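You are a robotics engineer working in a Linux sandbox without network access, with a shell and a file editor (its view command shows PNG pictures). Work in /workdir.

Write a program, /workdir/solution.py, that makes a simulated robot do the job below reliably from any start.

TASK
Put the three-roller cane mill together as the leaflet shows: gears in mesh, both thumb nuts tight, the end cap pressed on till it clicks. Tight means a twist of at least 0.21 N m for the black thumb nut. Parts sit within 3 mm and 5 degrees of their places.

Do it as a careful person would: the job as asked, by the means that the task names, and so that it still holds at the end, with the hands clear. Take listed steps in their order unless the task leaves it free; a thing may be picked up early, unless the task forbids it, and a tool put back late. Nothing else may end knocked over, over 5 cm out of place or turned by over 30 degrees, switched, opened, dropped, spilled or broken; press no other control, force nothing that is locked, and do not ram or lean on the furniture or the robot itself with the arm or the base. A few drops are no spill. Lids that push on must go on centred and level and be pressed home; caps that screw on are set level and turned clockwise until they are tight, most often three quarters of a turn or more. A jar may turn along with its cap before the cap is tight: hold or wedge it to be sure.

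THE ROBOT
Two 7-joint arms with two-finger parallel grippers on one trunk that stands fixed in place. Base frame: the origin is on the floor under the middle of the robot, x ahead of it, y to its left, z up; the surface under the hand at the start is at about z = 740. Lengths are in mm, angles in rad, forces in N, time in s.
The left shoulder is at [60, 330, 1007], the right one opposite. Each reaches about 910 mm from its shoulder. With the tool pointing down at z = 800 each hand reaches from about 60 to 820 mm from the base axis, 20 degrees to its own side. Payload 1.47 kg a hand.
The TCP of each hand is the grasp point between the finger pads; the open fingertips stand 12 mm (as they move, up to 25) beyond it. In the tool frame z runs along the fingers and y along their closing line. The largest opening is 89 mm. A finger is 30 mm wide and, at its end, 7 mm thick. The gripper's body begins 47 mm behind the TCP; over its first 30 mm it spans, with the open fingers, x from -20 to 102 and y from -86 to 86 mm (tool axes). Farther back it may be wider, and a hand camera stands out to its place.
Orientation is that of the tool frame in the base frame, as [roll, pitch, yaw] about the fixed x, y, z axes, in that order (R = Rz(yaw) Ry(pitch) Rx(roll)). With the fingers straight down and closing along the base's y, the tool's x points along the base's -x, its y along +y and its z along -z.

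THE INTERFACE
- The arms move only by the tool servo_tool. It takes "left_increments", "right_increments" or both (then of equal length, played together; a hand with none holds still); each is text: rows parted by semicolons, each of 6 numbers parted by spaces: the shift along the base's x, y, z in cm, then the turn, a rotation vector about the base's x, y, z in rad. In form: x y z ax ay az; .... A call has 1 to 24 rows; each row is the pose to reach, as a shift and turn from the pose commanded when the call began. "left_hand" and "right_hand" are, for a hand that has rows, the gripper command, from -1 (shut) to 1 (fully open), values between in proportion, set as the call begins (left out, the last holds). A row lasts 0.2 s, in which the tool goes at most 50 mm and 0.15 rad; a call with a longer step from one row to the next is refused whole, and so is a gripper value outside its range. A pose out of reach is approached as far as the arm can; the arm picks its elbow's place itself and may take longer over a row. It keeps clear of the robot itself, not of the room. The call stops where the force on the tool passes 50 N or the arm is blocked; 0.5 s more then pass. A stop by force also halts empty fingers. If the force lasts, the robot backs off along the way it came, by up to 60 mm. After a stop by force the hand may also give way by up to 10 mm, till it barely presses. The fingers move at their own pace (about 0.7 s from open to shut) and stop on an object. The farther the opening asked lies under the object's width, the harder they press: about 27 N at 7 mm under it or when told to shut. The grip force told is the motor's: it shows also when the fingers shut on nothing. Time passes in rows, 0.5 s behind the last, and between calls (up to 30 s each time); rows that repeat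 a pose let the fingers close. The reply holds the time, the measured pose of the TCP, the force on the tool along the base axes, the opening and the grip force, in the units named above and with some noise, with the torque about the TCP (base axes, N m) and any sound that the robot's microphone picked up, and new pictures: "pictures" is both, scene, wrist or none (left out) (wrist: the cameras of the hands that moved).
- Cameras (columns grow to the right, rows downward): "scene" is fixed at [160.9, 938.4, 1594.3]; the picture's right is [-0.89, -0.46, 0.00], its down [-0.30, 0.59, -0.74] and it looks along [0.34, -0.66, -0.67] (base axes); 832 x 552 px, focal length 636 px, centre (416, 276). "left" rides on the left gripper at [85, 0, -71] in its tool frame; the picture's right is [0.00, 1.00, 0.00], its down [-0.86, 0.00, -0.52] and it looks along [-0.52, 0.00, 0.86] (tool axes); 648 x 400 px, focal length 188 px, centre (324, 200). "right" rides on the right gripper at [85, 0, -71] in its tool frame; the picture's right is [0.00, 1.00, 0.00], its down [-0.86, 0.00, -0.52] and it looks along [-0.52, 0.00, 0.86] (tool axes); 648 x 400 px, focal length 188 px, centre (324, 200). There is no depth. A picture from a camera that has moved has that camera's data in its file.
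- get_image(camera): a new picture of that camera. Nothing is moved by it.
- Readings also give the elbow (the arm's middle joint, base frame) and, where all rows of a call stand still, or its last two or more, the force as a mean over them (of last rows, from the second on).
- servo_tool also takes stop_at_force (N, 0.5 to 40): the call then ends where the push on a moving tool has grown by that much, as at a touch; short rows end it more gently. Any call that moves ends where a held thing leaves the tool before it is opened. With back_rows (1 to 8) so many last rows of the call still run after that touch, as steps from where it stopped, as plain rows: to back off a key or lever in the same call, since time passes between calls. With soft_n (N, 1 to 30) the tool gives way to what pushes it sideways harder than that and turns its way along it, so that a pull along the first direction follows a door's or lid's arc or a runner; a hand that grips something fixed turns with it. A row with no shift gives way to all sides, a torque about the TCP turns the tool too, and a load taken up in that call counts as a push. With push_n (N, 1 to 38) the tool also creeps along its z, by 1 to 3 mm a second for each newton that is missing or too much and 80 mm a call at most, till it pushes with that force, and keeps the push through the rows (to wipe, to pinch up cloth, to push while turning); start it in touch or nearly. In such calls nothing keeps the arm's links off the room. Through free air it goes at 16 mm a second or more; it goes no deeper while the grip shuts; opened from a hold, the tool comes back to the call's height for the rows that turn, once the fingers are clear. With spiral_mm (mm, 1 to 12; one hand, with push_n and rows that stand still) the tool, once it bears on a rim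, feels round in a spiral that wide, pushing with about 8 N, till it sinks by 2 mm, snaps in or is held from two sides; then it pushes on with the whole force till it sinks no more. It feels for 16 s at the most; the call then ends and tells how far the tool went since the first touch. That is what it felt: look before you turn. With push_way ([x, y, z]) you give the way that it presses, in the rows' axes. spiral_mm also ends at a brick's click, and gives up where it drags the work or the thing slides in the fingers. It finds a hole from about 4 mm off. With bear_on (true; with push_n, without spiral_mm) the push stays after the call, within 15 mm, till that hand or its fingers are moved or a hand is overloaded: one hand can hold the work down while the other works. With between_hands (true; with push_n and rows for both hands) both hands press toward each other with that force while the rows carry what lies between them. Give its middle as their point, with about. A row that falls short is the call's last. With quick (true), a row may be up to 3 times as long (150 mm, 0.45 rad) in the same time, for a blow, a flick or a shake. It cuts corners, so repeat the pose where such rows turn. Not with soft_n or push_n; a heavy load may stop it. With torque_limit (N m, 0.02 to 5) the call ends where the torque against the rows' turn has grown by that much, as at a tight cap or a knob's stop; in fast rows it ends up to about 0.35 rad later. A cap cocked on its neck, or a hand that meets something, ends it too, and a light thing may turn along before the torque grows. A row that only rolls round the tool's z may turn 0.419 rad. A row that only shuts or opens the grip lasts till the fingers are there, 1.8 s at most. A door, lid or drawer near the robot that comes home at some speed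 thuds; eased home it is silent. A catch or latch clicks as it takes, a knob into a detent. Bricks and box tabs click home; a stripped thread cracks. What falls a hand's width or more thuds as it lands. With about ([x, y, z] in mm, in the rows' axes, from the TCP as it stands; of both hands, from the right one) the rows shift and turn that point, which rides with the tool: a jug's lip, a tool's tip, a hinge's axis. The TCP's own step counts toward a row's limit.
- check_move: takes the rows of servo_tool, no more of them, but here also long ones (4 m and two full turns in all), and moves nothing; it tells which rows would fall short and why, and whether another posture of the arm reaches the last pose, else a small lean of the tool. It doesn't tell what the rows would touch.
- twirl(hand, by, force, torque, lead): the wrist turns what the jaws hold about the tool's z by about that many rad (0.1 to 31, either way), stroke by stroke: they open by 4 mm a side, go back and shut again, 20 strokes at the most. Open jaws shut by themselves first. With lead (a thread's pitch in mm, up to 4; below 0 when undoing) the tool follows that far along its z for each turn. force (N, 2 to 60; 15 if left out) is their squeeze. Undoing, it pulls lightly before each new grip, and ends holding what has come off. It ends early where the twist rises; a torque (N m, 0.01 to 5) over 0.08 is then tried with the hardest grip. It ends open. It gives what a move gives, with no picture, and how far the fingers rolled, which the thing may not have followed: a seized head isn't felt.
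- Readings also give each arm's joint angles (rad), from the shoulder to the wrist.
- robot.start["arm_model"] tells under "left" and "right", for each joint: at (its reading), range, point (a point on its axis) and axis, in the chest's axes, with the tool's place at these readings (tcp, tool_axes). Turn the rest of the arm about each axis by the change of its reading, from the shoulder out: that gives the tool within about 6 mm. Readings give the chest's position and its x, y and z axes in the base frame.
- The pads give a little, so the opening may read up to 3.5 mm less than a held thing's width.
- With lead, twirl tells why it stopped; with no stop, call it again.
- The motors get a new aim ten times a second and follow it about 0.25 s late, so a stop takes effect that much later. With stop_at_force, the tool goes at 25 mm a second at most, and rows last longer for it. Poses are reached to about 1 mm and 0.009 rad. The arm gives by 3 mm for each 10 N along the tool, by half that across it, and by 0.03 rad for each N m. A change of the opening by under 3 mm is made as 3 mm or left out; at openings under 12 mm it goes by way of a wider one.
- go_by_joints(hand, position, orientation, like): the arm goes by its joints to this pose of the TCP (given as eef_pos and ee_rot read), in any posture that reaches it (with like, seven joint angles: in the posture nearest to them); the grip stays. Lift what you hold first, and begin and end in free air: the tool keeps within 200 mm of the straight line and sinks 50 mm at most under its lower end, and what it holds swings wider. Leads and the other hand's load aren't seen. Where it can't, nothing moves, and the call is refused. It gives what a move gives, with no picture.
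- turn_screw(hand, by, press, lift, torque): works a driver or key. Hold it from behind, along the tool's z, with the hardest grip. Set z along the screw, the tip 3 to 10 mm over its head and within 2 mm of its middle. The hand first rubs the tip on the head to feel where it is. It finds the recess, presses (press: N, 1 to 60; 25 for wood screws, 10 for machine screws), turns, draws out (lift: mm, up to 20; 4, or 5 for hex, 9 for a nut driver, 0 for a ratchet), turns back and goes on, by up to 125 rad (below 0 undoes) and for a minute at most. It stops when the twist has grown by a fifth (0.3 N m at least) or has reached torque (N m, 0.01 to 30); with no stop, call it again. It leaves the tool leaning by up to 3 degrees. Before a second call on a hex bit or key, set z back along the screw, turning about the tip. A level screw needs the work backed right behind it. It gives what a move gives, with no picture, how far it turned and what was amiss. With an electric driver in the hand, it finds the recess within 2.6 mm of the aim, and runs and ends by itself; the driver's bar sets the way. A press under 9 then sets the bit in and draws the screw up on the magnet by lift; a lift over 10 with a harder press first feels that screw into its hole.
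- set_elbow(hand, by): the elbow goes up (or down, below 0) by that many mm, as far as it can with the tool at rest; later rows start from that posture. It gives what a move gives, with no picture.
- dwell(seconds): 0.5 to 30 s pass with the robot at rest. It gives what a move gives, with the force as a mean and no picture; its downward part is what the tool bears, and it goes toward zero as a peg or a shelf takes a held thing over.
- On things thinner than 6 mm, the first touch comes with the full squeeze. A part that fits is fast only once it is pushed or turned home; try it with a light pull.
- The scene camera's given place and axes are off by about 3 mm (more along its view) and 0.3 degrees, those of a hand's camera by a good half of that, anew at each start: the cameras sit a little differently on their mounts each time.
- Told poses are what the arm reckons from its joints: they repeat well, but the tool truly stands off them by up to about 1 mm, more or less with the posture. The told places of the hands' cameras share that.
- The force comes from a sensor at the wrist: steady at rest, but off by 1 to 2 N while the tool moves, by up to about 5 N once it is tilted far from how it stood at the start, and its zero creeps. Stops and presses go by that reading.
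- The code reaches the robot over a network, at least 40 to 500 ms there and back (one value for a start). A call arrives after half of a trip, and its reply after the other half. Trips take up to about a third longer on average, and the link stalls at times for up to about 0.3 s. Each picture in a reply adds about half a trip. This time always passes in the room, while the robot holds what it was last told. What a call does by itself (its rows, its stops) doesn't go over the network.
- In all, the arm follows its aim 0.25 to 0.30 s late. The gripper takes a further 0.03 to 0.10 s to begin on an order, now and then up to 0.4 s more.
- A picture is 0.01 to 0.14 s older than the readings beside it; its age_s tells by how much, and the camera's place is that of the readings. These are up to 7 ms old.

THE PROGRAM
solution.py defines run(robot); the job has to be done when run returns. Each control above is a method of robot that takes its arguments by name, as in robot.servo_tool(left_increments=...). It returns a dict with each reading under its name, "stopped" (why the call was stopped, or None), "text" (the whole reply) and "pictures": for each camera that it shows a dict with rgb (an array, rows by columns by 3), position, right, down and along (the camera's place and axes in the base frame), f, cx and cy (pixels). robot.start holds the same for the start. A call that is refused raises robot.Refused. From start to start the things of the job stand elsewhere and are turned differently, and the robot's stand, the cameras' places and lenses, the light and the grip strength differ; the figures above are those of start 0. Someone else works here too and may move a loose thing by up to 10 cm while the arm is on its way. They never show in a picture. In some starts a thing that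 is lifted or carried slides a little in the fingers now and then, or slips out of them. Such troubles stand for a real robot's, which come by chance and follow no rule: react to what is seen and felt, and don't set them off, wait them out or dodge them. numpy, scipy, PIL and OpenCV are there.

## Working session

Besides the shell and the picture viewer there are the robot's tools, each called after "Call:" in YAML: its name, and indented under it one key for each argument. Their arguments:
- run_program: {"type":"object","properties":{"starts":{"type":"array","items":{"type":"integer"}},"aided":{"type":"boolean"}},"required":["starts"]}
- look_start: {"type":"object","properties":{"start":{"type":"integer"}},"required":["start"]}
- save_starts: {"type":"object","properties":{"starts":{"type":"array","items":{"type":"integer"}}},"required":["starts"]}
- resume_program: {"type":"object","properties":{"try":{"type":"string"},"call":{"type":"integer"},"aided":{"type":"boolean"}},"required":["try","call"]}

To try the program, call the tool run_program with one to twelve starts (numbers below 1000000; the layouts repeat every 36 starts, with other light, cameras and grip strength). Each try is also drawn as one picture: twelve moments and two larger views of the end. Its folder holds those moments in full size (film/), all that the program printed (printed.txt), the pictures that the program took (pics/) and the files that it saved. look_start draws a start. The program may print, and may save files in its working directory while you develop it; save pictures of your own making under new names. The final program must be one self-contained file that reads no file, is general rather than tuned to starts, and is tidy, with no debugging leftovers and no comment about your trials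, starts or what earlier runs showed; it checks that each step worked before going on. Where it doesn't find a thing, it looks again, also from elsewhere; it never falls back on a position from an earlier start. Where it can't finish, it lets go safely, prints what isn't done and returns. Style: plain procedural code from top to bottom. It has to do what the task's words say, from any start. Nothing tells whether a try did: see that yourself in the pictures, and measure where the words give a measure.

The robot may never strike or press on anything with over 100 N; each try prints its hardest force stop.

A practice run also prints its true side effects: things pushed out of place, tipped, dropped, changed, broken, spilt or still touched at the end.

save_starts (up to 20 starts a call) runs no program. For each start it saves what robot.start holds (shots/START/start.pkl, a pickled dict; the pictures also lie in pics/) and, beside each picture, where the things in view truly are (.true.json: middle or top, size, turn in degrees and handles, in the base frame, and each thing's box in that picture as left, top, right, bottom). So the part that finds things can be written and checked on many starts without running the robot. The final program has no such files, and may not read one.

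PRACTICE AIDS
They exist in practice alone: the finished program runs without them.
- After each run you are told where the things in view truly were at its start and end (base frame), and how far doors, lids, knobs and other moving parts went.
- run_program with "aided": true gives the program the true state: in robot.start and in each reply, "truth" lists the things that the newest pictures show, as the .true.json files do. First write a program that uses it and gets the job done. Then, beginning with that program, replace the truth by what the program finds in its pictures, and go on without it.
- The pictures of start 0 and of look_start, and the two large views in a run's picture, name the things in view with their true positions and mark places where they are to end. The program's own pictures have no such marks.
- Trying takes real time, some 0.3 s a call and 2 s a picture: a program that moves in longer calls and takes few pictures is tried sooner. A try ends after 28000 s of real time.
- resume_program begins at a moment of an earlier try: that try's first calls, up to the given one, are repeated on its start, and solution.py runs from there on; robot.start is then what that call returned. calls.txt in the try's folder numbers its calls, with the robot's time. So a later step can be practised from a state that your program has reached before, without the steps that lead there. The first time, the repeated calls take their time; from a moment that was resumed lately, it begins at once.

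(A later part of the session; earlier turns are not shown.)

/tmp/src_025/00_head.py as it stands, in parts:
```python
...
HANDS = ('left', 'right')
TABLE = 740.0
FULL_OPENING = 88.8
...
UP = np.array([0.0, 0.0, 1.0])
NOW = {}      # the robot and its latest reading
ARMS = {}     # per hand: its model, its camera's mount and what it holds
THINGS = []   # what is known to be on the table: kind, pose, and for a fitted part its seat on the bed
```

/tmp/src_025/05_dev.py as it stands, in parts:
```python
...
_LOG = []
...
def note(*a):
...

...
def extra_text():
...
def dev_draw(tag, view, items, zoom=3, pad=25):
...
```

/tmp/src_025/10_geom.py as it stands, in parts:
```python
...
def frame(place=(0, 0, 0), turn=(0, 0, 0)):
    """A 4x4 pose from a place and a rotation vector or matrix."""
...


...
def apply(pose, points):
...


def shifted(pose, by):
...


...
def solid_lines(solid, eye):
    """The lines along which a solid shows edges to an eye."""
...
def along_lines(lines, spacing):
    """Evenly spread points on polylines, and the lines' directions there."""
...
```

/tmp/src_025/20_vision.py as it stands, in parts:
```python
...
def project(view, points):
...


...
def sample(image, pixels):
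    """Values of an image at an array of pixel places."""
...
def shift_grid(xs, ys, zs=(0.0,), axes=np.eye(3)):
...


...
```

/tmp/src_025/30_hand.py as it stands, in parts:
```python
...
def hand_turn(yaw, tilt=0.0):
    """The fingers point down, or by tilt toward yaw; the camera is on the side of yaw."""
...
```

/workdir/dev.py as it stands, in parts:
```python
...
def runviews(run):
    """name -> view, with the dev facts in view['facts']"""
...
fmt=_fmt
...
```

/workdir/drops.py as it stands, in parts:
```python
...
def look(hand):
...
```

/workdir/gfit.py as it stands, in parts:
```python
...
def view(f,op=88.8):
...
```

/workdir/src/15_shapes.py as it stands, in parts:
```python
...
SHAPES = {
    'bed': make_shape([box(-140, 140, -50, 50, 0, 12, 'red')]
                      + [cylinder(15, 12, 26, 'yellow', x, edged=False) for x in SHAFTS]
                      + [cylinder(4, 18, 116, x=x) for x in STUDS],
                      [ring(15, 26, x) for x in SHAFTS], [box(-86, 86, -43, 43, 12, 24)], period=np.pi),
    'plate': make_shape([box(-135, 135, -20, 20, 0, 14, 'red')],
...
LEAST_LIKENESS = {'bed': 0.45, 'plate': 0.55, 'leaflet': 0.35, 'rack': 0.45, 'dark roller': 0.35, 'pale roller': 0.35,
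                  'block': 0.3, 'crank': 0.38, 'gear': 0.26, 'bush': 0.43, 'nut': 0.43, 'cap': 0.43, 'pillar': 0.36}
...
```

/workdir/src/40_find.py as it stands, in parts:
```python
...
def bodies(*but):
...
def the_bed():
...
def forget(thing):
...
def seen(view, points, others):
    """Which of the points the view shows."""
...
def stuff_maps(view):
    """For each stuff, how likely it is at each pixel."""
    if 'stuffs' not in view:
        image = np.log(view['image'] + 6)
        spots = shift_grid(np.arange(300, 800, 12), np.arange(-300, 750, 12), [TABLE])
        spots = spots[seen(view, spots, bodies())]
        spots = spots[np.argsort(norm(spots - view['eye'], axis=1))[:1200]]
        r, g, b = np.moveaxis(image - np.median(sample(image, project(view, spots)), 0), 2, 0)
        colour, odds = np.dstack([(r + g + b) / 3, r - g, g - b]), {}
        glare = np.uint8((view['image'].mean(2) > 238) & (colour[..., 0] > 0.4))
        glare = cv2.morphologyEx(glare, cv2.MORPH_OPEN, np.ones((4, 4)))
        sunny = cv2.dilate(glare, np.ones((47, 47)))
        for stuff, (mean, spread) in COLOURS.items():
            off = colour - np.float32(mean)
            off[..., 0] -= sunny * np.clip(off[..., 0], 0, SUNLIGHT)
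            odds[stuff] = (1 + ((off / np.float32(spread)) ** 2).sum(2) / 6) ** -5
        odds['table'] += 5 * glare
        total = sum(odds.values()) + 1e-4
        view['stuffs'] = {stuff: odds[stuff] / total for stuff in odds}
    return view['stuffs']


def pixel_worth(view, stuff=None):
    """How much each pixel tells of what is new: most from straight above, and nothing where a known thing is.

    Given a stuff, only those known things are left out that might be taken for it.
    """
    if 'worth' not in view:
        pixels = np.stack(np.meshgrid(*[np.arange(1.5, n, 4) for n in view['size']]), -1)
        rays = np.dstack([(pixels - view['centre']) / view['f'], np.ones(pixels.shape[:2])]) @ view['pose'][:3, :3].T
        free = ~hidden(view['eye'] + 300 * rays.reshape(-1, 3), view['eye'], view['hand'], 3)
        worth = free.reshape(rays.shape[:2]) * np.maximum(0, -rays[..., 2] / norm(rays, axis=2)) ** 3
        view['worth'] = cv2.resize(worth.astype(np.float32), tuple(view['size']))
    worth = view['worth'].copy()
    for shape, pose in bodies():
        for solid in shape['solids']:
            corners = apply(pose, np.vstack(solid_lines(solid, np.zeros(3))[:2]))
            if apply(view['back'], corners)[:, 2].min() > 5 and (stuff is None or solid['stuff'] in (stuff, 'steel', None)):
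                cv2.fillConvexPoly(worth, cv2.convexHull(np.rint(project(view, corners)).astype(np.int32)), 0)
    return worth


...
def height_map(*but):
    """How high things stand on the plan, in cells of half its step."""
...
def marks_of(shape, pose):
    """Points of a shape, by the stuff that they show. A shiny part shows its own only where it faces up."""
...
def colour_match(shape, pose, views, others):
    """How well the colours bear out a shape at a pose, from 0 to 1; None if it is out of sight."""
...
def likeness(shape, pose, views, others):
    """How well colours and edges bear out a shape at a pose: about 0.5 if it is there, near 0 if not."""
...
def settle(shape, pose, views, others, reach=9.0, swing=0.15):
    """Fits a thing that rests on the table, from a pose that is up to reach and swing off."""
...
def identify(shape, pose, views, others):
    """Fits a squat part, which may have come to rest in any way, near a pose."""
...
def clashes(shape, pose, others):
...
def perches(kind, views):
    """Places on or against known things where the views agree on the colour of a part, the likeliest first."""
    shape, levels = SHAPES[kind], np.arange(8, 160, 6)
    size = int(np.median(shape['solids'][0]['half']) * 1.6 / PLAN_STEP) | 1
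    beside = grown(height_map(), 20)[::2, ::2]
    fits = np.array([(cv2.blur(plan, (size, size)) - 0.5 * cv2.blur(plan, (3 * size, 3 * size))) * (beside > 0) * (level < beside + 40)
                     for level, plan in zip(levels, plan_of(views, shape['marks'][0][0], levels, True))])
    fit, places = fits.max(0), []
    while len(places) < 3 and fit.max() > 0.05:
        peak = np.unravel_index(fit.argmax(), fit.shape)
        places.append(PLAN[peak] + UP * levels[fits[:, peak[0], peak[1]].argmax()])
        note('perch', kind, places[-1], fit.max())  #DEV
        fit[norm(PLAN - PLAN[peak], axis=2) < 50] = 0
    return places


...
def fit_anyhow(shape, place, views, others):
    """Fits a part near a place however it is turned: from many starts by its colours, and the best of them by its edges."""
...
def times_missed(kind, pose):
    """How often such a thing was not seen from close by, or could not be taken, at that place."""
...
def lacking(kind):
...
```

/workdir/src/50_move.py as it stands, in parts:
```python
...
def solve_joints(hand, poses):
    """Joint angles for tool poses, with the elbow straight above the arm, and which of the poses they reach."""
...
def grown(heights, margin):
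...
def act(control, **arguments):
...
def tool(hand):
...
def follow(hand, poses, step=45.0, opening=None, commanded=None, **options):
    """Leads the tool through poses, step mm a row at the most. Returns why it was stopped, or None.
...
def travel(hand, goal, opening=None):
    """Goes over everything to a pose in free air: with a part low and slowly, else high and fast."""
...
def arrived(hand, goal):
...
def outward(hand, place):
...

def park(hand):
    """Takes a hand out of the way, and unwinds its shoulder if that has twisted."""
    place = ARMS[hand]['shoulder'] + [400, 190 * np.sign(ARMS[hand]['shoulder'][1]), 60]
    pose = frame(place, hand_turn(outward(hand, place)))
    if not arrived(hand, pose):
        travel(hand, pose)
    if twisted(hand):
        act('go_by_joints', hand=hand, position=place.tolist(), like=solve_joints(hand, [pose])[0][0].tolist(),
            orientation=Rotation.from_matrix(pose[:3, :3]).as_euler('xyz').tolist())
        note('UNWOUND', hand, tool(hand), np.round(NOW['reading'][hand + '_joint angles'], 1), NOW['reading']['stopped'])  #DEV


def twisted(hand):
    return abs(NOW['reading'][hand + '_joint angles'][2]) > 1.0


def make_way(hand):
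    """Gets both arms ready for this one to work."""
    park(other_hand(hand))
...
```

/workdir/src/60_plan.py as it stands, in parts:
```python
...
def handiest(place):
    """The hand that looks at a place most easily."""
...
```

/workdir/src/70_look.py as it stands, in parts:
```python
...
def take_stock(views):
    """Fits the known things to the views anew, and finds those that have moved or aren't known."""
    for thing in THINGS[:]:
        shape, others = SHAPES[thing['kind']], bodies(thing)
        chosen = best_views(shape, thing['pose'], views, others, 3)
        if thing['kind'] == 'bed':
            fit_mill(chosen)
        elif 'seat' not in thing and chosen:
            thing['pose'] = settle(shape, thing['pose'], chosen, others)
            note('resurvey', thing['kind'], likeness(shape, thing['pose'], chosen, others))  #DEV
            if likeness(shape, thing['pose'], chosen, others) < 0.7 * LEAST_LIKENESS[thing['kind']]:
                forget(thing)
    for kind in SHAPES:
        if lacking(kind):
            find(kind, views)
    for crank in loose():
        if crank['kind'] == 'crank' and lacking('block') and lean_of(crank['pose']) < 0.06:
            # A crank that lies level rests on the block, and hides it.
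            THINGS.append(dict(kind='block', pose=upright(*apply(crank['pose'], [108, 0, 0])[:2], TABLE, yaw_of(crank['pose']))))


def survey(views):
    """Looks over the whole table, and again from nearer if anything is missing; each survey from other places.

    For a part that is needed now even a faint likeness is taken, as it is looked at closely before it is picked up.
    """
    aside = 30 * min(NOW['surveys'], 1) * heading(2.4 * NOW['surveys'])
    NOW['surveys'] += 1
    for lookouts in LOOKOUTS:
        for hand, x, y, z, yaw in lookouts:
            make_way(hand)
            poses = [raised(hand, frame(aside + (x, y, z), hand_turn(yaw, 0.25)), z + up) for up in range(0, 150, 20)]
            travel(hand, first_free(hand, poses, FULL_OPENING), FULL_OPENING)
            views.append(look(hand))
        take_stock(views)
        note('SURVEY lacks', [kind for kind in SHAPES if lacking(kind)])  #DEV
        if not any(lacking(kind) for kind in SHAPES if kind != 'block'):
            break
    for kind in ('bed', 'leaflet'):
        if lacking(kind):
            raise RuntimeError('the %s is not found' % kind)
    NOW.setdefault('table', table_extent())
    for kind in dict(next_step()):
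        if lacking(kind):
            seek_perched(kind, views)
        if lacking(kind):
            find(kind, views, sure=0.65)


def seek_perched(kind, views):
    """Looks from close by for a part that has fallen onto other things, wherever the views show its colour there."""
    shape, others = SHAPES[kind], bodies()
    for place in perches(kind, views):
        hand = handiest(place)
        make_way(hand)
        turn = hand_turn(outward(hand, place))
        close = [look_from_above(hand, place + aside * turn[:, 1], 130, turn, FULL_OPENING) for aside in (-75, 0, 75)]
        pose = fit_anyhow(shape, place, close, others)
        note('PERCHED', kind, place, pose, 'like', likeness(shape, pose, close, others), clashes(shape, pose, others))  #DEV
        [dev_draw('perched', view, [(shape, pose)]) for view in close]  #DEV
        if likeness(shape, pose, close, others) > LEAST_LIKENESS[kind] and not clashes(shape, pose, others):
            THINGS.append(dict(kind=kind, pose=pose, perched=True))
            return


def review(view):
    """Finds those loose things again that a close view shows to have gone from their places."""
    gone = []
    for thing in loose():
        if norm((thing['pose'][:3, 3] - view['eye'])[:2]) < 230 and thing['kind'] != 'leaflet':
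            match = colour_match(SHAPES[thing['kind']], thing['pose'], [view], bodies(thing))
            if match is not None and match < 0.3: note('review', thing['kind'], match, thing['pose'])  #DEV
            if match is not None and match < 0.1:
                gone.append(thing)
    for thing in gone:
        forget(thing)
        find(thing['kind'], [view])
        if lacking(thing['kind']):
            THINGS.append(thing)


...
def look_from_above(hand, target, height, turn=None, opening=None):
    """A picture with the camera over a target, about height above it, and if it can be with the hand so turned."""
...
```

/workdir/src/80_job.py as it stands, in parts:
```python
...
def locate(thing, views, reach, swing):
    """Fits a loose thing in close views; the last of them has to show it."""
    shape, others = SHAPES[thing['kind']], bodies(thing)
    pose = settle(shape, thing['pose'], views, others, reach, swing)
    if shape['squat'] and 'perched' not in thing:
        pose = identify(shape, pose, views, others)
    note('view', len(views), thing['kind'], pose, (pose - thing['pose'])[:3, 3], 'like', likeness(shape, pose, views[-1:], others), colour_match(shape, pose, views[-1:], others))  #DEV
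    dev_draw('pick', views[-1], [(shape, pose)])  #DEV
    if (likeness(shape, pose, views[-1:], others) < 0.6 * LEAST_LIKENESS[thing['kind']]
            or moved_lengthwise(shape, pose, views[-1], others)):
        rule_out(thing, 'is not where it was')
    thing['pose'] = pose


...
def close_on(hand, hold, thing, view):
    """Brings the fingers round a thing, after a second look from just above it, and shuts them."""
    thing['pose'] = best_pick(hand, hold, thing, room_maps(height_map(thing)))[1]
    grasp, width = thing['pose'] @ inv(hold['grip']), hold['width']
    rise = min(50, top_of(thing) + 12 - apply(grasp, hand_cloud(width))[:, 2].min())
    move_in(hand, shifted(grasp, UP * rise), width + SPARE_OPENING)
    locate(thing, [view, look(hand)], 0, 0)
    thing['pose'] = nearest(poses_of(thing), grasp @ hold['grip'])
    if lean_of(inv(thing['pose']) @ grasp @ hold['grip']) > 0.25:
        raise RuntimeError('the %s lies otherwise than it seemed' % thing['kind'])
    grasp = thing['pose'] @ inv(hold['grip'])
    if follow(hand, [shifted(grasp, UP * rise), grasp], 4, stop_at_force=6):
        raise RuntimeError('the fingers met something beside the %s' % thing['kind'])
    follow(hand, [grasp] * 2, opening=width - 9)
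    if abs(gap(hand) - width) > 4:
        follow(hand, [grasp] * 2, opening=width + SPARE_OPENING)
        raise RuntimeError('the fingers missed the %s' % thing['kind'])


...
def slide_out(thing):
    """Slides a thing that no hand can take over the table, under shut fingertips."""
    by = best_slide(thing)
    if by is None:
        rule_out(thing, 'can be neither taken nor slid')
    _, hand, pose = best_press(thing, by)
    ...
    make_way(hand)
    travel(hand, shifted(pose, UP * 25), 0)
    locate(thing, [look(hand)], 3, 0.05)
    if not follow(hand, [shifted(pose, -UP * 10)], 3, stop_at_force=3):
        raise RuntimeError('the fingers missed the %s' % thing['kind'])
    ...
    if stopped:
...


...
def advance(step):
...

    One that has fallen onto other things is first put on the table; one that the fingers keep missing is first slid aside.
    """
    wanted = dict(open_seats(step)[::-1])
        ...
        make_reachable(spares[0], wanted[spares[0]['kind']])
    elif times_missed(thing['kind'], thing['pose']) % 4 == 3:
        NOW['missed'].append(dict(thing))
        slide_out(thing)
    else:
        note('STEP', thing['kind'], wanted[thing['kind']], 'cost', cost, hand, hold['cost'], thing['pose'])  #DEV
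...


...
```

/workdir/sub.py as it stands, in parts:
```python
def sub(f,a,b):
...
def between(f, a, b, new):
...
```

View /workdir/v/m.png

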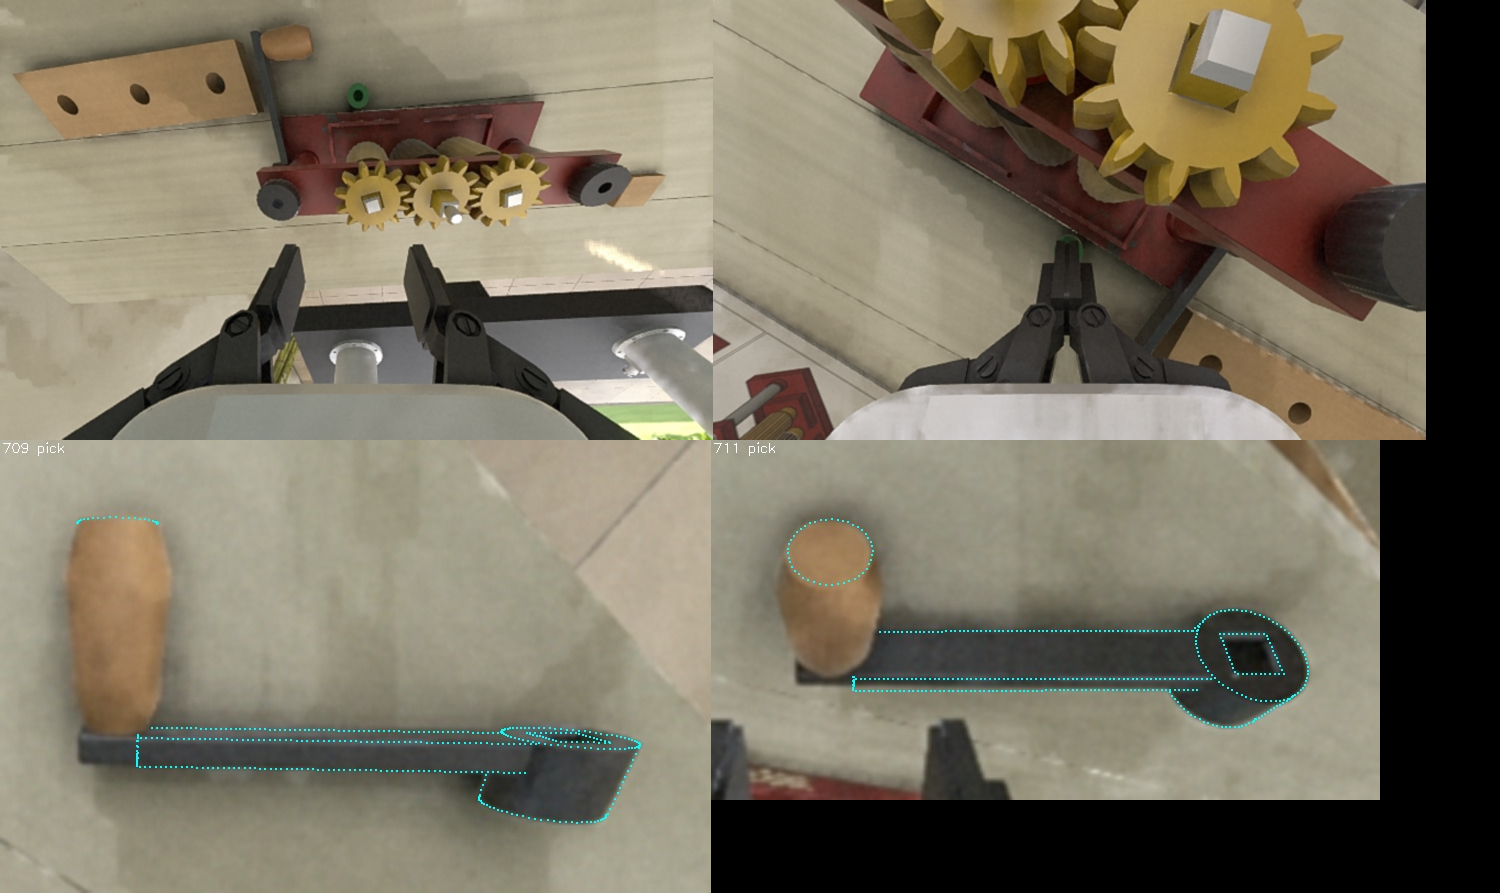

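```bash
cd /workdir; for s in 18 25 33; do echo == $s; ./lg 027_start$s 'DROP|TRUTH|TROUBLE|GIVEUP|END|SLIDE|BLOCKED' 170 | uniq | awk '!/TRUTH/ || !(($4 $5) in s) {print} /TRUTH/{s[$4 $5]=1}'; done
```

```text
== 18
 349.3 #157 DROP bush rack [2.34,-10.42,0.0] <619.9 451.6 810.8|179.7 -0.0 -59.9>
 349.3 #157 TROUBLE let fall: bush
 441.3 #195 TRUTH bush [([398.0,83.0,11.0],0),([301.0,-88.0,29.0],0),([367.0,187.0,11.0],0)] believed [([397.0,83.0,11.0],0,False),([366.0,188.0,11.0],0,False),([300.0,-9
 540.7 #242 DROP bush bed [128.07,-0.25,0.0] <533.1 279.0 908.3|179.7 0.1 -45.0>
 540.7 #242 TROUBLE let fall: bush
 567.7 #253 TRUTH bush [([1.0,-1.0,106.0],0),([308.0,-30.0,14.0],71),([367.0,188.0,11.0],0)] believed [([366.0,188.0,11.0],0,False),([308.0,-30.0,13.0],71,False)]
 623.3 #276 BLOCKED bush None
 623.3 #276 SLIDE bush <555.5 467.2 750.6|0.0 70.5 -58.4> [-47.12,76.68,0.0] left
 647.3 #283 TROUBLE the bush is not where it was
 679.1 #294 TRUTH bush [([0.0,-1.0,106.0],0),([320.0,-23.0,11.0],0),([-48.0,-1.0,106.0],0)] believed [([320.0,-23.0,11.0],0,False)]
 701.8 #303 TROUBLE the bush slipped out of the fingers
 730.6 #315 TRUTH bush [([1.0,-1.0,106.0],0),([319.0,-23.0,11.0],0),([-47.0,-1.0,106.0],0)] believed [([318.0,-23.0,11.0],0,False)]
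1238.3 #421 DROP gear bed [-61.07,-0.25,-0.0] <535.7 89.9 925.6|-179.9 0.2 -23.4>
1238.3 #421 TROUBLE let fall: gear
1267.2 #432 TRUTH gear [([24.0,-145.0,6.0],0),([-86.0,86.0,6.0],0),([-419.0,84.0,6.0],0)] believed [([24.0,-144.0,6.0],0,False),([-418.0,86.0,6.0],0,False),([-85.0,85.0,6
1400.2 #500 DROP gear bed [-70.01,-43.22,0.0] <578.5 80.8 906.3|179.7 0.1 -175.7>
1400.2 #500 TROUBLE let fall: gear
1500.1 #541 TRUTH gear [([49.0,-1.0,123.0],0),([-75.0,-64.0,18.0],150),([-47.0,-1.0,123.0],0)] believed [([-77.0,-65.0,13.0],118,True)]
1509.2 #545 BLOCKED gear None
1509.2 #545 SLIDE gear <600.4 75.6 756.0|-137.4 -49.7 137.0> [17.22,41.57,0.0] left
1518.2 #548 TROUBLE the gear is not where it was
1610.9 #586 TRUTH gear [([48.0,-1.0,123.0],0),([-76.0,-64.0,18.0],150),([-48.0,-1.0,123.0],0)] believed [([-76.0,-63.0,17.0],31,True)]
1789.7 #681 END []
== 25
 275.8 #110 DROP pillar bed [70.0,17.9,0.0] <516.3 298.4 981.9|179.6 -0.1 -89.8>
 275.8 #110 TROUBLE let fall: pillar
 309.1 #121 TRUTH pillar [([-118.0,1.0,57.0],0),([129.0,42.0,26.0],91)] believed [([-527.0,283.0,37.0],0,False)]
 325.0 #124 TROUBLE the pillar is not where it was
 376.8 #140 TROUBLE the pillar is not where it was
 497.0 #184 TRUTH pillar [([-119.0,2.0,56.0],0),([129.0,43.0,25.0],91)] believed [([-143.0,-276.0,68.0],112,True)]
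 504.1 #186 BLOCKED pillar None
 504.1 #186 TROUBLE the pillar can be neither taken nor slid
 616.8 #224 TRUTH pillar [([-118.0,1.0,57.0],0),([129.0,43.0,26.0],91)] believed [([-187.0,-276.0,64.0],74,True)]
 623.7 #226 TROUBLE the pillar is not where it was
 623.7 #226 GIVEUP pillar 118
 759.3 #271 DROP bush bed [-99.03,-19.12,0.0] <552.0 129.2 904.6|-179.8 -0.3 -60.0>
 759.3 #271 TROUBLE let fall: bush
 791.8 #282 TRUTH bush [([277.0,61.0,11.0],0),([-113.0,-168.0,11.0],180),([-2.0,94.0,11.0],0)] believed [([277.0,62.0,11.0],0,False),([-1.0,92.0,11.0],0,False),([-114.0,-
1291.5 #418 DROP nut bed [44.86,-16.52,0.0] <548.1 272.7 919.2|-179.9 0.3 -150.0>
1291.5 #418 TROUBLE let fall: nut
1430.1 #468 TRUTH nut [([31.0,-56.0,15.0],129),([-118.0,2.0,114.0],0)] believed []
1430.1 #468 TROUBLE no nut is found
1467.3 #479 TRUTH nut [([31.0,-57.0,15.0],129),([-118.0,2.0,114.0],0)] believed [([-672.0,-281.0,15.0],90,False)]
1510.0 #490 TROUBLE the fingers missed the nut
1537.5 #500 TRUTH nut [([31.0,-56.0,16.0],129),([-118.0,2.0,115.0],0)] believed [([-662.0,-243.0,15.0],90,False)]
1572.2 #508 TROUBLE the nut is not where it was
1702.3 #556 TRUTH nut [([30.0,-57.0,15.0],129),([-118.0,1.0,114.0],0)] believed [([-90.0,344.0,7.0],180,False)]
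1732.0 #563 TROUBLE the nut lies otherwise than it seemed
1732.0 #563 GIVEUP nut 118
1762.1 #573 TRUTH nut [([30.0,-56.0,15.0],129),([-119.0,2.0,114.0],0)] believed []
1798.0 #586 DROP gear rack [-0.1,21.38,-0.0] <587.8 550.6 797.4|179.9 0.1 -31.2>
1798.0 #586 TROUBLE let fall: gear
1912.8 #629 TRUTH gear [([323.0,-49.0,24.0],0),([-221.0,147.0,6.0],0),([-239.0,-3.0,6.0],0)] believed [([-239.0,-4.0,6.0],0,False),([-222.0,147.0,7.0],0,False),([-125.0,-
1925.8 #633 BLOCKED gear None
1925.8 #633 SLIDE gear <786.8 102.1 778.4|-167.5 -89.3 164.6> [-83.15,34.44,0.0] left
1932.7 #635 TROUBLE the gear is not where it was
2076.4 #688 TRUTH gear [([322.0,-49.0,24.0],0),([-222.0,146.0,6.0],0),([-240.0,-4.0,6.0],0)] believed [([-241.0,-5.0,7.0],0,False),([-224.0,146.0,7.0],0,False)]
2191.9 #742 TROUBLE no gear is found
2295.1 #779 TRUTH gear [([322.0,-49.0,23.0],0),([-49.0,1.0,122.0],0),([48.0,1.0,122.0],0)] believed [([323.0,-50.0,23.0],1,True)]
2488.5 #855 DROP crank bed [135.14,32.72,0.0] <524.3 376.4 900.1|-179.9 -4.1 30.4>
2488.5 #855 TROUBLE let fall: crank
2519.6 #866 TRUTH crank [([144.0,-3.0,47.0],15)] believed [([137.0,-2.0,33.0],1,False)]
2529.5 #868 TROUBLE the crank is not where it was
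2571.3 #881 TROUBLE the crank is not where it was
2603.4 #892 TRUTH crank [([144.0,-4.0,48.0],15)] believed [([136.0,-5.0,33.0],1,False)]
2613.0 #894 TROUBLE the crank is not where it was
2613.0 #894 GIVEUP crank 0
2692.6 #919 DROP cap rack [67.68,-22.08,0.0] <631.2 617.9 801.9|-180.0 -0.2 -165.0>
2692.6 #919 TROUBLE let fall: cap
2805.2 #958 TRUTH cap [] believed [([391.0,-93.0,26.0],1,True)]
2892.2 #999 END []
== 33
 112.9 #44 TROUBLE the pale roller has shifted in the fingers
 310.3 #137 DROP pillar bed [-41.45,20.61,0.0] <559.1 252.7 981.7|-179.8 -0.1 -75.1>
 310.3 #137 TROUBLE let fall: pillar
 409.1 #174 TRUTH pillar [([-116.0,0.0,56.0],0),([-22.0,69.0,23.0],111)] believed [([88.0,-232.0,23.0],149,True)]
 415.2 #176 BLOCKED pillar None
 415.2 #176 SLIDE pillar <815.7 398.2 794.8|151.6 12.8 19.6> [-90.0,0.0,0.0] left
 422.6 #178 TROUBLE the pillar is not where it was
 454.9 #190 TRUTH pillar [([-117.0,-0.0,56.0],0),([-22.0,68.0,23.0],111)] believed [([-600.0,291.0,36.0],0,False)]
 470.5 #193 TROUBLE the pillar is not where it was
 574.8 #231 TRUTH pillar [([-116.0,-0.0,56.0],0),([-22.0,69.0,23.0],111)] believed [([76.0,-233.0,15.0],144,True)]
 580.8 #233 BLOCKED pillar None
 580.8 #233 SLIDE pillar <815.8 379.3 785.3|-146.7 13.0 159.6> [-83.15,-34.44,0.0] left
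 588.7 #235 TROUBLE the pillar is not where it was
 689.8 #273 TRUTH pillar [([-117.0,-0.0,56.0],0),([-23.0,68.0,23.0],111)] believed [([108.0,-231.0,26.0],143,True)]
 695.9 #275 BLOCKED pillar None
 695.9 #275 SLIDE pillar <815.5 408.3 797.0|-163.0 -32.1 -122.5> [-83.15,-34.44,0.0] left
 703.7 #277 TROUBLE the pillar is not where it was
 703.7 #277 GIVEUP pillar 118
 960.1 #386 DROP nut bed [105.1,-35.18,0.0] <618.3 397.4 895.4|-179.9 -0.0 -120.4>
 960.1 #386 TROUBLE let fall: nut
 994.3 #398 TRUTH nut [([108.0,-135.0,7.0],180),([-230.0,9.0,7.0],0)] believed [([-231.0,8.0,9.0],0,False),([108.0,-134.0,7.0],0,False)]
1005.4 #402 TROUBLE the nut lies otherwise than it seemed
1049.8 #417 TROUBLE the nut is not where it was
1083.6 #429 TRUTH nut [([108.0,-135.0,7.0],180),([-179.0,-21.0,7.0],0)] believed [([107.0,-134.0,8.0],180,False),([-180.0,-21.0,8.0],0,False)]
1307.3 #460 TROUBLE the nut lies otherwise than it seemed
1338.9 #471 TRUTH nut [([109.0,-135.0,7.0],180),([-117.0,-0.0,115.0],0)] believed [([108.0,-133.0,7.0],180,False)]
1350.8 #475 TROUBLE the nut lies otherwise than it seemed
1386.9 #487 TRUTH nut [([109.0,-135.0,6.0],180),([-117.0,-0.0,114.0],0)] believed [([108.0,-134.0,7.0],180,False)]
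1386.9 #487 SLIDE nut <716.8 395.8 755.5|-180.0 -0.0 30.0> [-0.0,-15.0,0.0] left
1414.9 #492 SLIDE nut <716.4 382.3 754.9|-180.0 -0.0 180.0> [13.86,5.74,0.0] left
1448.2 #502 TROUBLE the fingers met something beside the nut
1448.2 #502 GIVEUP nut 118
1532.6 #534 TRUTH nut [] believed [([99.0,-147.0,6.0],180,False)]
1571.0 #548 DROP gear rack [-109.89,17.77,-0.0] <642.5 489.2 850.2|-179.8 0.2 -58.9>
1571.0 #548 TROUBLE let fall: gear
1711.7 #603 TRUTH gear [] believed [([-140.0,-145.0,5.0],0,False),([-411.0,-130.0,6.0],0,False),([-99.0,-251.0,37.0],89,True)]
1723.5 #607 BLOCKED gear None
1723.5 #607 SLIDE gear <835.4 179.5 778.2|-89.0 45.5 94.0> [-83.15,34.44,0.0] left
1729.7 #609 TROUBLE the gear is not where it was
1852.9 #657 BLOCKED gear None
1852.9 #657 SLIDE gear <834.3 192.5 775.8|-79.7 39.4 99.5> [-31.82,-31.82,0.0] left
1858.1 #659 TROUBLE the gear is not where it was
1966.1 #701 BLOCKED gear None
1966.1 #701 SLIDE gear <641.2 479.4 771.4|-109.8 51.3 -31.2> [-90.0,0.0,0.0] left
1976.4 #704 TROUBLE the fingers missed the gear
2073.7 #741 BLOCKED gear None
2073.7 #741 SLIDE gear <651.9 484.8 771.5|-109.8 51.3 -63.5> [-90.0,0.0,0.0] left
2082.4 #744 TROUBLE the fingers missed the gear
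2082.4 #744 GIVEUP gear 48
2191.5 #787 TROUBLE the gear slipped out of the fingers
2465.3 #906 DROP crank bed [-122.04,-16.88,-0.0] <595.6 196.9 931.6|-180.0 -4.9 85.5>
2465.3 #906 TROUBLE let fall: crank
2551.6 #938 TRUTH crank [] believed [([-212.0,-180.0,13.0],90,False)]
2681.9 #991 TROUBLE the cap slipped out of the fingers
2819.2 #1046 TROUBLE the cap lies otherwise than it seemed
2924.9 #1084 TROUBLE the cap lies otherwise than it seemed
3044.3 #1125 TROUBLE the cap lies otherwise than it seemed
3044.3 #1125 GIVEUP cap 0
3058.5 #1128 END []
```

```bash
cd /workdir; ./lg 027_start33 'view|STEP|TROUBLE|SPOT|find (nut|cap)' 170 | awk '{n=substr($2,2)+0; if ((n>=398 && n<=402)||(n>=455&&n<=460)||(n>=471&&n<=475)||(n>=492&&n<=502)||(n>=991)) print}' | grep -v review; ./lr 027_start33 500 502 200
```

```text
 994.3 #398 find nut [((0.75),[716.0,397.0,739.0],0),((0.3),[318.0,-121.0,756.0],1)]
 994.3 #398 STEP nut -118 cost 0.17 left 0.00 <716.1 396.8 739.5|0.0 0.0 0.0>
1002.0 #400 view 1 nut <716.9 397.0 739.6|0.0 0.0 0.0> [0.88,0.22,0.16] like 0.81 0.92
1005.4 #402 view 2 nut <716.7 397.3 755.5|-180.0 -0.0 180.0> [-0.28,0.32,15.93] like 0.69 0.86
1005.4 #402 TROUBLE the nut lies otherwise than it seemed
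1293.7 #455 STEP nut 118 cost 30.31 left 4.00 <716.3 395.9 755.1|-180.0 -0.0 30.0>
1302.7 #458 view 1 nut <716.8 396.4 739.7|0.0 0.0 0.0> [0.5,0.41,-15.42] like 0.77 0.93
1307.3 #460 view 2 nut <717.9 396.1 755.5|-180.0 -0.0 180.0> [1.05,-0.25,15.79] like 0.70 0.89
1307.3 #460 TROUBLE the nut lies otherwise than it seemed
1338.9 #471 STEP nut 118 cost 30.24 left 4.00 <716.5 396.0 755.5|-180.0 -0.0 30.0>
1346.1 #473 view 1 nut <717.1 397.5 739.7|0.0 0.0 0.0> [0.68,1.47,-15.73] like 0.84 0.91
1350.8 #475 view 2 nut <717.5 398.0 755.4|-180.0 -0.0 -180.0> [0.32,0.47,15.65] like 0.75 0.92
1350.8 #475 TROUBLE the nut lies otherwise than it seemed
1427.0 #494 view 1 nut <716.5 383.0 754.9|-180.0 -0.0 180.0> [0.11,0.62,-0.02] like 0.71 0.89
1435.6 #497 STEP nut 118 cost 30.61 left 4.00 <730.3 388.7 754.9|-180.0 -0.0 180.0>
1440.4 #499 view 1 nut <730.8 386.8 754.4|-180.0 -0.0 180.0> [0.52,-1.86,-0.45] like 0.70 0.90
1444.1 #501 view 2 nut <731.2 386.8 754.3|-180.0 -0.0 180.0> [0.33,0.01,-0.13] like 0.65 0.85
1448.2 #502 TROUBLE the fingers met something beside the nut
2681.9 #991 TROUBLE the cap slipped out of the fingers
2714.5 #1003 find nut [((0.18),[279.0,264.0,740.0],0),((0.17),[330.0,-104.0,740.0],0),((0.15),[330.0,334.0,740.0],0),((0.14),[302.0,208.0,740.0],0),((0.13),[328.0,99.0,74
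2714.5 #1003 find cap [((0.83),[663.0,80.0,740.0],0)]
2765.6 #1023 find nut [((0.46),[855.0,91.0,756.0],1),((0.23),[327.0,-25.0,756.0],1),((0.16),[634.0,261.0,740.0],0),((0.1),[636.0,364.0,740.0],0)]
2765.6 #1023 STEP cap 0 cost 0.04 left 0.00 <663.0 80.6 740.4|0.0 0.0 0.0>
2777.2 #1026 view 1 cap <662.6 80.5 756.0|-180.0 -0.0 180.0> [-0.33,-0.13,15.62] like 0.88 1.00
2786.4 #1029 view 2 cap <663.1 80.5 756.3|-180.0 -0.0 180.0> [0.49,-0.05,0.27] like 0.76 0.99
2792.7 #1033 SPOT cap <601.8 63.9 753.3|-180.0 -78.6 -150.0> <607.2 67.0 768.2|-179.9 12.4 30.0>
2812.1 #1042 find cap [((0.71),[599.0,62.0,740.0],0),((0.7),[605.0,66.0,753.0],1)]
2812.1 #1042 STEP cap 0 cost 0.03 left 0.00 <598.9 62.1 740.0|0.0 0.0 0.0>
2815.9 #1044 view 1 cap <599.3 61.9 740.0|0.0 0.0 0.0> [0.36,-0.14,0.01] like 0.70 1.00
2819.2 #1046 view 2 cap <605.7 65.8 751.6|-180.0 89.4 30.0> [6.42,3.88,11.55] like 0.86 0.98
2819.2 #1046 TROUBLE the cap lies otherwise than it seemed
2852.9 #1058 find nut [((0.52),[208.0,123.0,756.0],1),((0.43),[319.0,-103.0,756.0],1),((0.17),[327.0,311.0,740.0],0),((0.16),[814.0,503.0,740.0],0),((0.12),[283.0,-85.0,7
2904.8 #1078 find nut [((0.2),[330.0,69.0,740.0],0),((0.17),[326.0,285.0,740.0],0),((0.15),[330.0,32.0,740.0],0),((0.13),[329.0,-81.0,740.0],0),((0.11),[634.0,260.0,740.0
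2904.8 #1078 STEP cap 0 cost 12.73 left 4.00 <604.7 65.7 751.0|91.2 -60.0 -60.6>
2921.7 #1082 view 1 cap <601.8 63.3 740.0|0.0 0.0 -0.0> [-2.96,-2.34,-10.95] like 0.64 0.90
2924.9 #1084 view 2 cap <605.8 65.8 750.9|-0.0 88.7 -150.0> [3.97,2.46,10.81] like 0.85 1.00
2924.9 #1084 TROUBLE the cap lies otherwise than it seemed
2966.0 #1097 find nut [((0.43),[207.0,112.0,756.0],1),((0.19),[328.0,-66.0,740.0],0),((0.14),[328.0,123.0,740.0],0),((0.13),[792.0,-373.0,740.0],0),((0.11),[335.0,-115.0,
3023.9 #1119 find nut [((0.18),[326.0,-5.0,740.0],0),((0.12),[296.0,296.0,740.0],0),((0.1),[638.0,272.0,740.0],0)]
3023.9 #1119 STEP cap 0 cost 12.74 left 4.00 <604.6 65.5 750.6|86.0 75.0 -64.3>
3041.0 #1123 view 1 cap <602.1 63.5 740.0|0.0 0.0 -0.0> [-2.47,-2.07,-10.59] like 0.64 0.89
3044.3 #1125 view 2 cap <605.8 65.8 750.9|-0.0 88.6 -149.9> [3.69,2.33,10.92] like 0.85 1.00
3044.3 #1125 TROUBLE the cap lies otherwise than it seemed
1444.1 #500 L 7 <724.8 398.4 790.1|179.8 -65.9 -60.0> err [0.45,0.31,0.32] F [-0.3,0.3,0.1] op 45.60 0.00  
1444.1 #501 view 2 nut <731.2 386.8 754.3|-180.0 -0.0 180.0> [0.33,0.01,-0.13] like 0.65 0.85
1448.2 #502 L 8 <725.4 398.3 774.3|179.9 -65.6 -60.0> err [0.72,0.2,11.86] F [-1.2,-0.1,1.2] op 45.60 0.00 TOUCH8
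1448.2 #502 TROUBLE the fingers met something beside the nut
1448.2 #502 GIVEUP nut 118
```

```bash
cd /workdir; cp -r src /tmp/src_027; cat sub.py; cat > t.py <<'E'
from dev import *
import warnings
V=runviews('027_start25')
def use(n):
    THINGS[:]=V[n]['facts']['things']; NOW['missed']=[]
for h in HANDS: ARMS[h]['held']=None
# which views give an empty slice?
for n,v in V.items():
    THINGS[:]=v['facts']['things']
    spots = shift_grid(np.arange(300, 800, 12), np.arange(-300, 750, 12), [TABLE])
    k=seen(v,spots,bodies()).sum()
    if k<150: print(n,k,v['eye'],v['pose'][:3,2])
use(468); print([(t['kind'],fmt(t['pose'])) for t in THINGS if t['kind'] in('leaflet','bed')])
E
./py t.py; grep -B1 -A2 -m3 Warning runs/027_start25/printed.txt
```

```text
def sub(f,a,b):
    import glob
    f=glob.glob(f'/workdir/src/{f}*')[0]
    s=open(f).read(); assert s.count(a)==1,(f,a,s.count(a)); open(f,'w').write(s.replace(a,b))
def between(f, a, b, new):
    import glob
    p=glob.glob(f'/workdir/src/{f}*')[0]; s=open(p).read()
    assert s.count(a)>=1,(f,a)
    i=s.index(a); j=s.index(b,i) if b else len(s)
    open(p,'w').write(s[:i]+new+s[j:])
487 0 [ 766.89 -345.64  884.46] [ 0.25 -0.49 -0.83]
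508 1 [ 747.46 -343.9   884.84] [ 0.23 -0.5  -0.84]
[('bed', '<533.3 228.1 740.7|0.0 0.0 89.2>'), ('leaflet', '<769.1 209.7 744.9|0.0 -60.0 -2.9>')]
Trying again: no nut is found
numpy/_core/fromnumeric.py:3860: RuntimeWarning: Mean of empty slice.
  return _methods._mean(a, axis=axis, dtype=dtype,
numpy/_core/_methods.py:136: RuntimeWarning: invalid value encountered in divide
  ret = um.true_divide(
Trying again: the fingers missed the nut
```

```bash
cd /workdir; cat > t.py <<'E'
from sub import *
sub('40', """        r, g, b = np.moveaxis(image - np.median(sample(image, project(view, spots)), 0), 2, 0)
""", """        table = sample(image, project(view, spots)) if len(spots) > 50 else image.reshape(-1, 3)
        r, g, b = np.moveaxis(image - np.median(table, 0), 2, 0)
""")
sub('40', """            corners = apply(pose, np.vstack(solid_lines(solid, np.zeros(3))[:2]))
            if apply(view['back'], corners)[:, 2].min() > 5 and (stuff is None or solid['stuff'] in (stuff, 'steel', None)):
                cv2.fillConvexPoly(worth, cv2.convexHull(np.rint(project(view, corners)).astype(np.int32)), 0)
""", """            rims = apply(pose, along_lines(solid_lines(solid, np.zeros(3))[:2], 3)[0])
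            rims = rims[apply(view['back'], rims)[:, 2] > 15]
            if len(rims) and (stuff is None or solid['stuff'] in (stuff, 'steel', None)):
                cv2.fillConvexPoly(worth, cv2.convexHull(np.rint(project(view, rims)).astype(np.int32)), 0)
""")
sub('40', """    beside = grown(height_map(), 20)[::2, ::2]
""", """    beside = grown(height_map(*(thing for thing in THINGS if thing['kind'] == 'leaflet')), 20)[::2, ::2]
""")
between('50', "def park(hand):", "def twisted(hand):", '''def park(hand):
    """Takes a hand out of the way, and unwinds its shoulder if that has twisted."""
    place = ARMS[hand]['shoulder'] + [400, 190 * np.sign(ARMS[hand]['shoulder'][1]), 60]
    pose = frame(place, hand_turn(outward(hand, place)))
    if not arrived(hand, pose):
        travel(hand, pose)
    for _ in range(3 * twisted(hand)):
        try:
            act('go_by_joints', hand=hand, position=place.tolist(), like=solve_joints(hand, [pose])[0][0].tolist(),
                orientation=Rotation.from_matrix(pose[:3, :3]).as_euler('xyz').tolist())
            note('UNWOUND', hand, tool(hand), np.round(NOW['reading'][hand + '_joint angles'], 1), NOW['reading']['stopped'])  #DEV
            return
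        except NOW['robot'].Refused:
            act('set_elbow', hand=hand, by=100)
            note('ELBOW', hand, tool(hand), np.round(NOW['reading'][hand + '_joint angles'], 1), NOW['reading']['stopped'], extra_text())  #DEV


''')
between('70', "def seek_perched(kind, views):", "def review(view):", '''def views_round(kind, place):
    """Close views from three sides of a place where there may be a part."""
    hand = handiest(place)
    make_way(hand)
    turn, height = hand_turn(outward(hand, place)), 105 + SHAPES[kind]['radius']
    return [look_from_above(hand, place + aside * turn[:, 1], height, turn, FULL_OPENING) for aside in (-75, 0, 75)]


def find_perched(kind, place, views, least):
    """Adds to THINGS a part that lies anyhow at a place, if the views show it with that likeness. Returns whether they do."""
    shape, others = SHAPES[kind], bodies()
    pose = fit_anyhow(shape, place, views, others)
    note('PERCHED', kind, place, pose, 'like', likeness(shape, pose, views, others), 'least', least, clashes(shape, pose, others))  #DEV
    [dev_draw('perched', view, [(shape, pose)]) for view in views]  #DEV
    if likeness(shape, pose, views, others) < least or clashes(shape, pose, others):
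        return False
    THINGS.append(dict(kind=kind, pose=pose, perched=True))
    return True


def reconsider(thing):
    """Looks whether a thing that keeps being missed rests on something else."""
    shape = SHAPES[thing['kind']]
    place = marks_of(shape, thing['pose'])[0][1].mean(0)
    views = views_round(thing['kind'], place)
    forget(thing)
    least = likeness(shape, settle(shape, thing['pose'], views, bodies()), views, bodies()) + 0.05
    if not find_perched(thing['kind'], place, views, max(least, LEAST_LIKENESS[thing['kind']])):
        THINGS.append(thing)


''')
sub('70', """        if lacking(kind):
            seek_perched(kind, views)
        if lacking(kind):
""", """        for place in perches(kind, views) if lacking(kind) else ():
            if find_perched(kind, place, views_round(kind, place), LEAST_LIKENESS[kind]):
                break
        if lacking(kind):
""")
sub('70', """    For a part that is needed now even a faint likeness is taken, as it is looked at closely before it is picked up.
""", """    A part that is needed now is then sought on top of other things. At last even a faint likeness is taken for it,
    as it is looked at closely before it is picked up.
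""")
sub('80', """    if shape['squat'] and 'perched' not in thing:
        pose = identify(shape, pose, views, others)
""", """    if shape['squat'] and 'perched' not in thing and len(views) >= thing.get('looks', 1):
        pose, thing['looks'] = identify(shape, pose, views, others), len(views)
""")
sub('80', '''    """Fits a loose thing in close views; the last of them has to show it."""''', '''    """Fits a loose thing in close views; the last of them has to show it.

    Which way up a squat part rests is judged anew, unless more views than these have told it before.
    """''')
sub('80', """    if follow(hand, [shifted(grasp, UP * rise), grasp], 4, stop_at_force=6):
        raise RuntimeError('the fingers met something beside the %s' % thing['kind'])
""", """    if follow(hand, [shifted(grasp, UP * rise), grasp], 4, stop_at_force=6):
        if (tool(hand) - grasp)[2, 3] > 2.5:
            raise RuntimeError('the fingers met something beside the %s' % thing['kind'])
        grasp = shifted(tool(hand), UP)
""")
sub('80', """    locate(thing, [look(hand)], 3, 0.05)
""", """    view = look(hand)
    if colour_match(SHAPES[thing['kind']], thing['pose'], [view], bodies(thing)) is not None:
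        locate(thing, [view], 3, 0.05)
""")
sub('80', """    elif times_missed(thing['kind'], thing['pose']) % 4 == 3:
        NOW['missed'].append(dict(thing))
        slide_out(thing)
""", """    elif times_missed(thing['kind'], thing['pose']) % 6 in (2, 5):
        remedy = reconsider if times_missed(thing['kind'], thing['pose']) % 6 == 2 else slide_out
        NOW['missed'].append(dict(thing))
        remedy(thing)
""")
sub('80', """    One that has fallen onto other things is first put on the table; one that the fingers keep missing is first slid aside.
""", """    One that has fallen onto other things is first put on the table. One that the fingers keep missing is studied
    from all sides, and later slid aside.
""")
E
./py t.py; cat > t.py <<'E'
from dev import *
import dev
for run,upto,kind in (('027_start25',468,'nut'),('027_start25',184,'pillar'),('027_start33',174,'pillar'),('027_start3',603,'crank'),('027_start8',193,'bush'),('027_start25',629,'gear'),('027_start33',603,'gear')):
    V=runviews(run)
    L=open(f'runs/{run}/log.txt').read().split('\n')
    ns=[int(l.split()[1][1:]) for l in L if 'SURVEY' in l and int(l.split()[1][1:])<=upto]
    last=ns[-1]; keys=[k for k in V if k<=last][-13:]
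    nxt=min(k for k in V if k>last)
    THINGS[:]=V[nxt]['facts']['things']; NOW['missed']=[]
    for h in HANDS: ARMS[h]['held']=None
    bed=the_bed()['pose']; dev._LOG.clear()
    P=perches(kind,[V[k] for k in keys])
    print(run,kind,[apply(inv(bed),p).round().tolist() for p in P],[l.split()[-1] for l in dev._LOG])
    print('   ',[l[:150] for l in L if 'TRUTH' in l and int(l.split()[1][1:])==upto])
E
./py t.py
```

```text
027_start25 nut [[31.0, -58.0, 13.0], [-41.0, -62.0, 7.0], [-305.0, -114.0, 7.0]] ['0.38', '0.12', '0.10']
    ['1430.1 #468 TRUTH nut [([31.0, -56.0, 15.0], 129), ([-118.0, 2.0, 114.0], 0)] believed []']
027_start25 pillar [[145.0, 57.0, 31.0], [104.0, 27.0, 31.0], [53.0, 2.0, 157.0]] ['0.64', '0.45', '0.18']
    [' 497.0 #184 TRUTH pillar [([-119.0, 2.0, 56.0], 0), ([129.0, 43.0, 25.0], 91)] believed [([-143.0, -276.0, 68.0], 112, True)]']
027_start33 pillar [[-27.0, 69.0, 31.0], [13.0, 22.0, 157.0], [-249.0, 186.0, 7.0]] ['0.65', '0.27', '0.26']
    [' 409.1 #174 TRUTH pillar [([-116.0, 0.0, 56.0], 0), ([-22.0, 69.0, 23.0], 111)] believed [([88.0, -232.0, 23.0], 149, True)]']
027_start3 crank [[292.0, -134.0, 31.0], [263.0, -43.0, 25.0], [-14.0, 232.0, 49.0]] ['0.51', '0.41', '0.19']
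    []
027_start8 bush [[-178.0, 204.0, 13.0], [241.0, -89.0, 19.0], [319.0, -95.0, 13.0]] ['0.25', '0.19', '0.19']
    []
027_start25 gear [[322.0, -51.0, 26.0], [-42.0, -5.0, 38.0], [60.0, -1.0, 38.0]] ['0.85', '0.16', '0.16']
    ['1912.8 #629 TRUTH gear [([323.0, -49.0, 24.0], 0), ([-221.0, 147.0, 6.0], 0), ([-239.0, -3.0, 6.0], 0)] believed [([-239.0, -4.0, 6.0], 0, False), ([-']
027_start33 gear [[201.0, -60.0, 19.0], [49.0, 5.0, 37.0], [-277.0, 175.0, 13.0]] ['0.75', '0.23', '0.13']
    ['1711.7 #603 TRUTH gear [] believed [([-140.0, -145.0, 5.0], 0, False), ([-411.0, -130.0, 6.0], 0, False), ([-99.0, -251.0, 37.0], 89, True)]']
```

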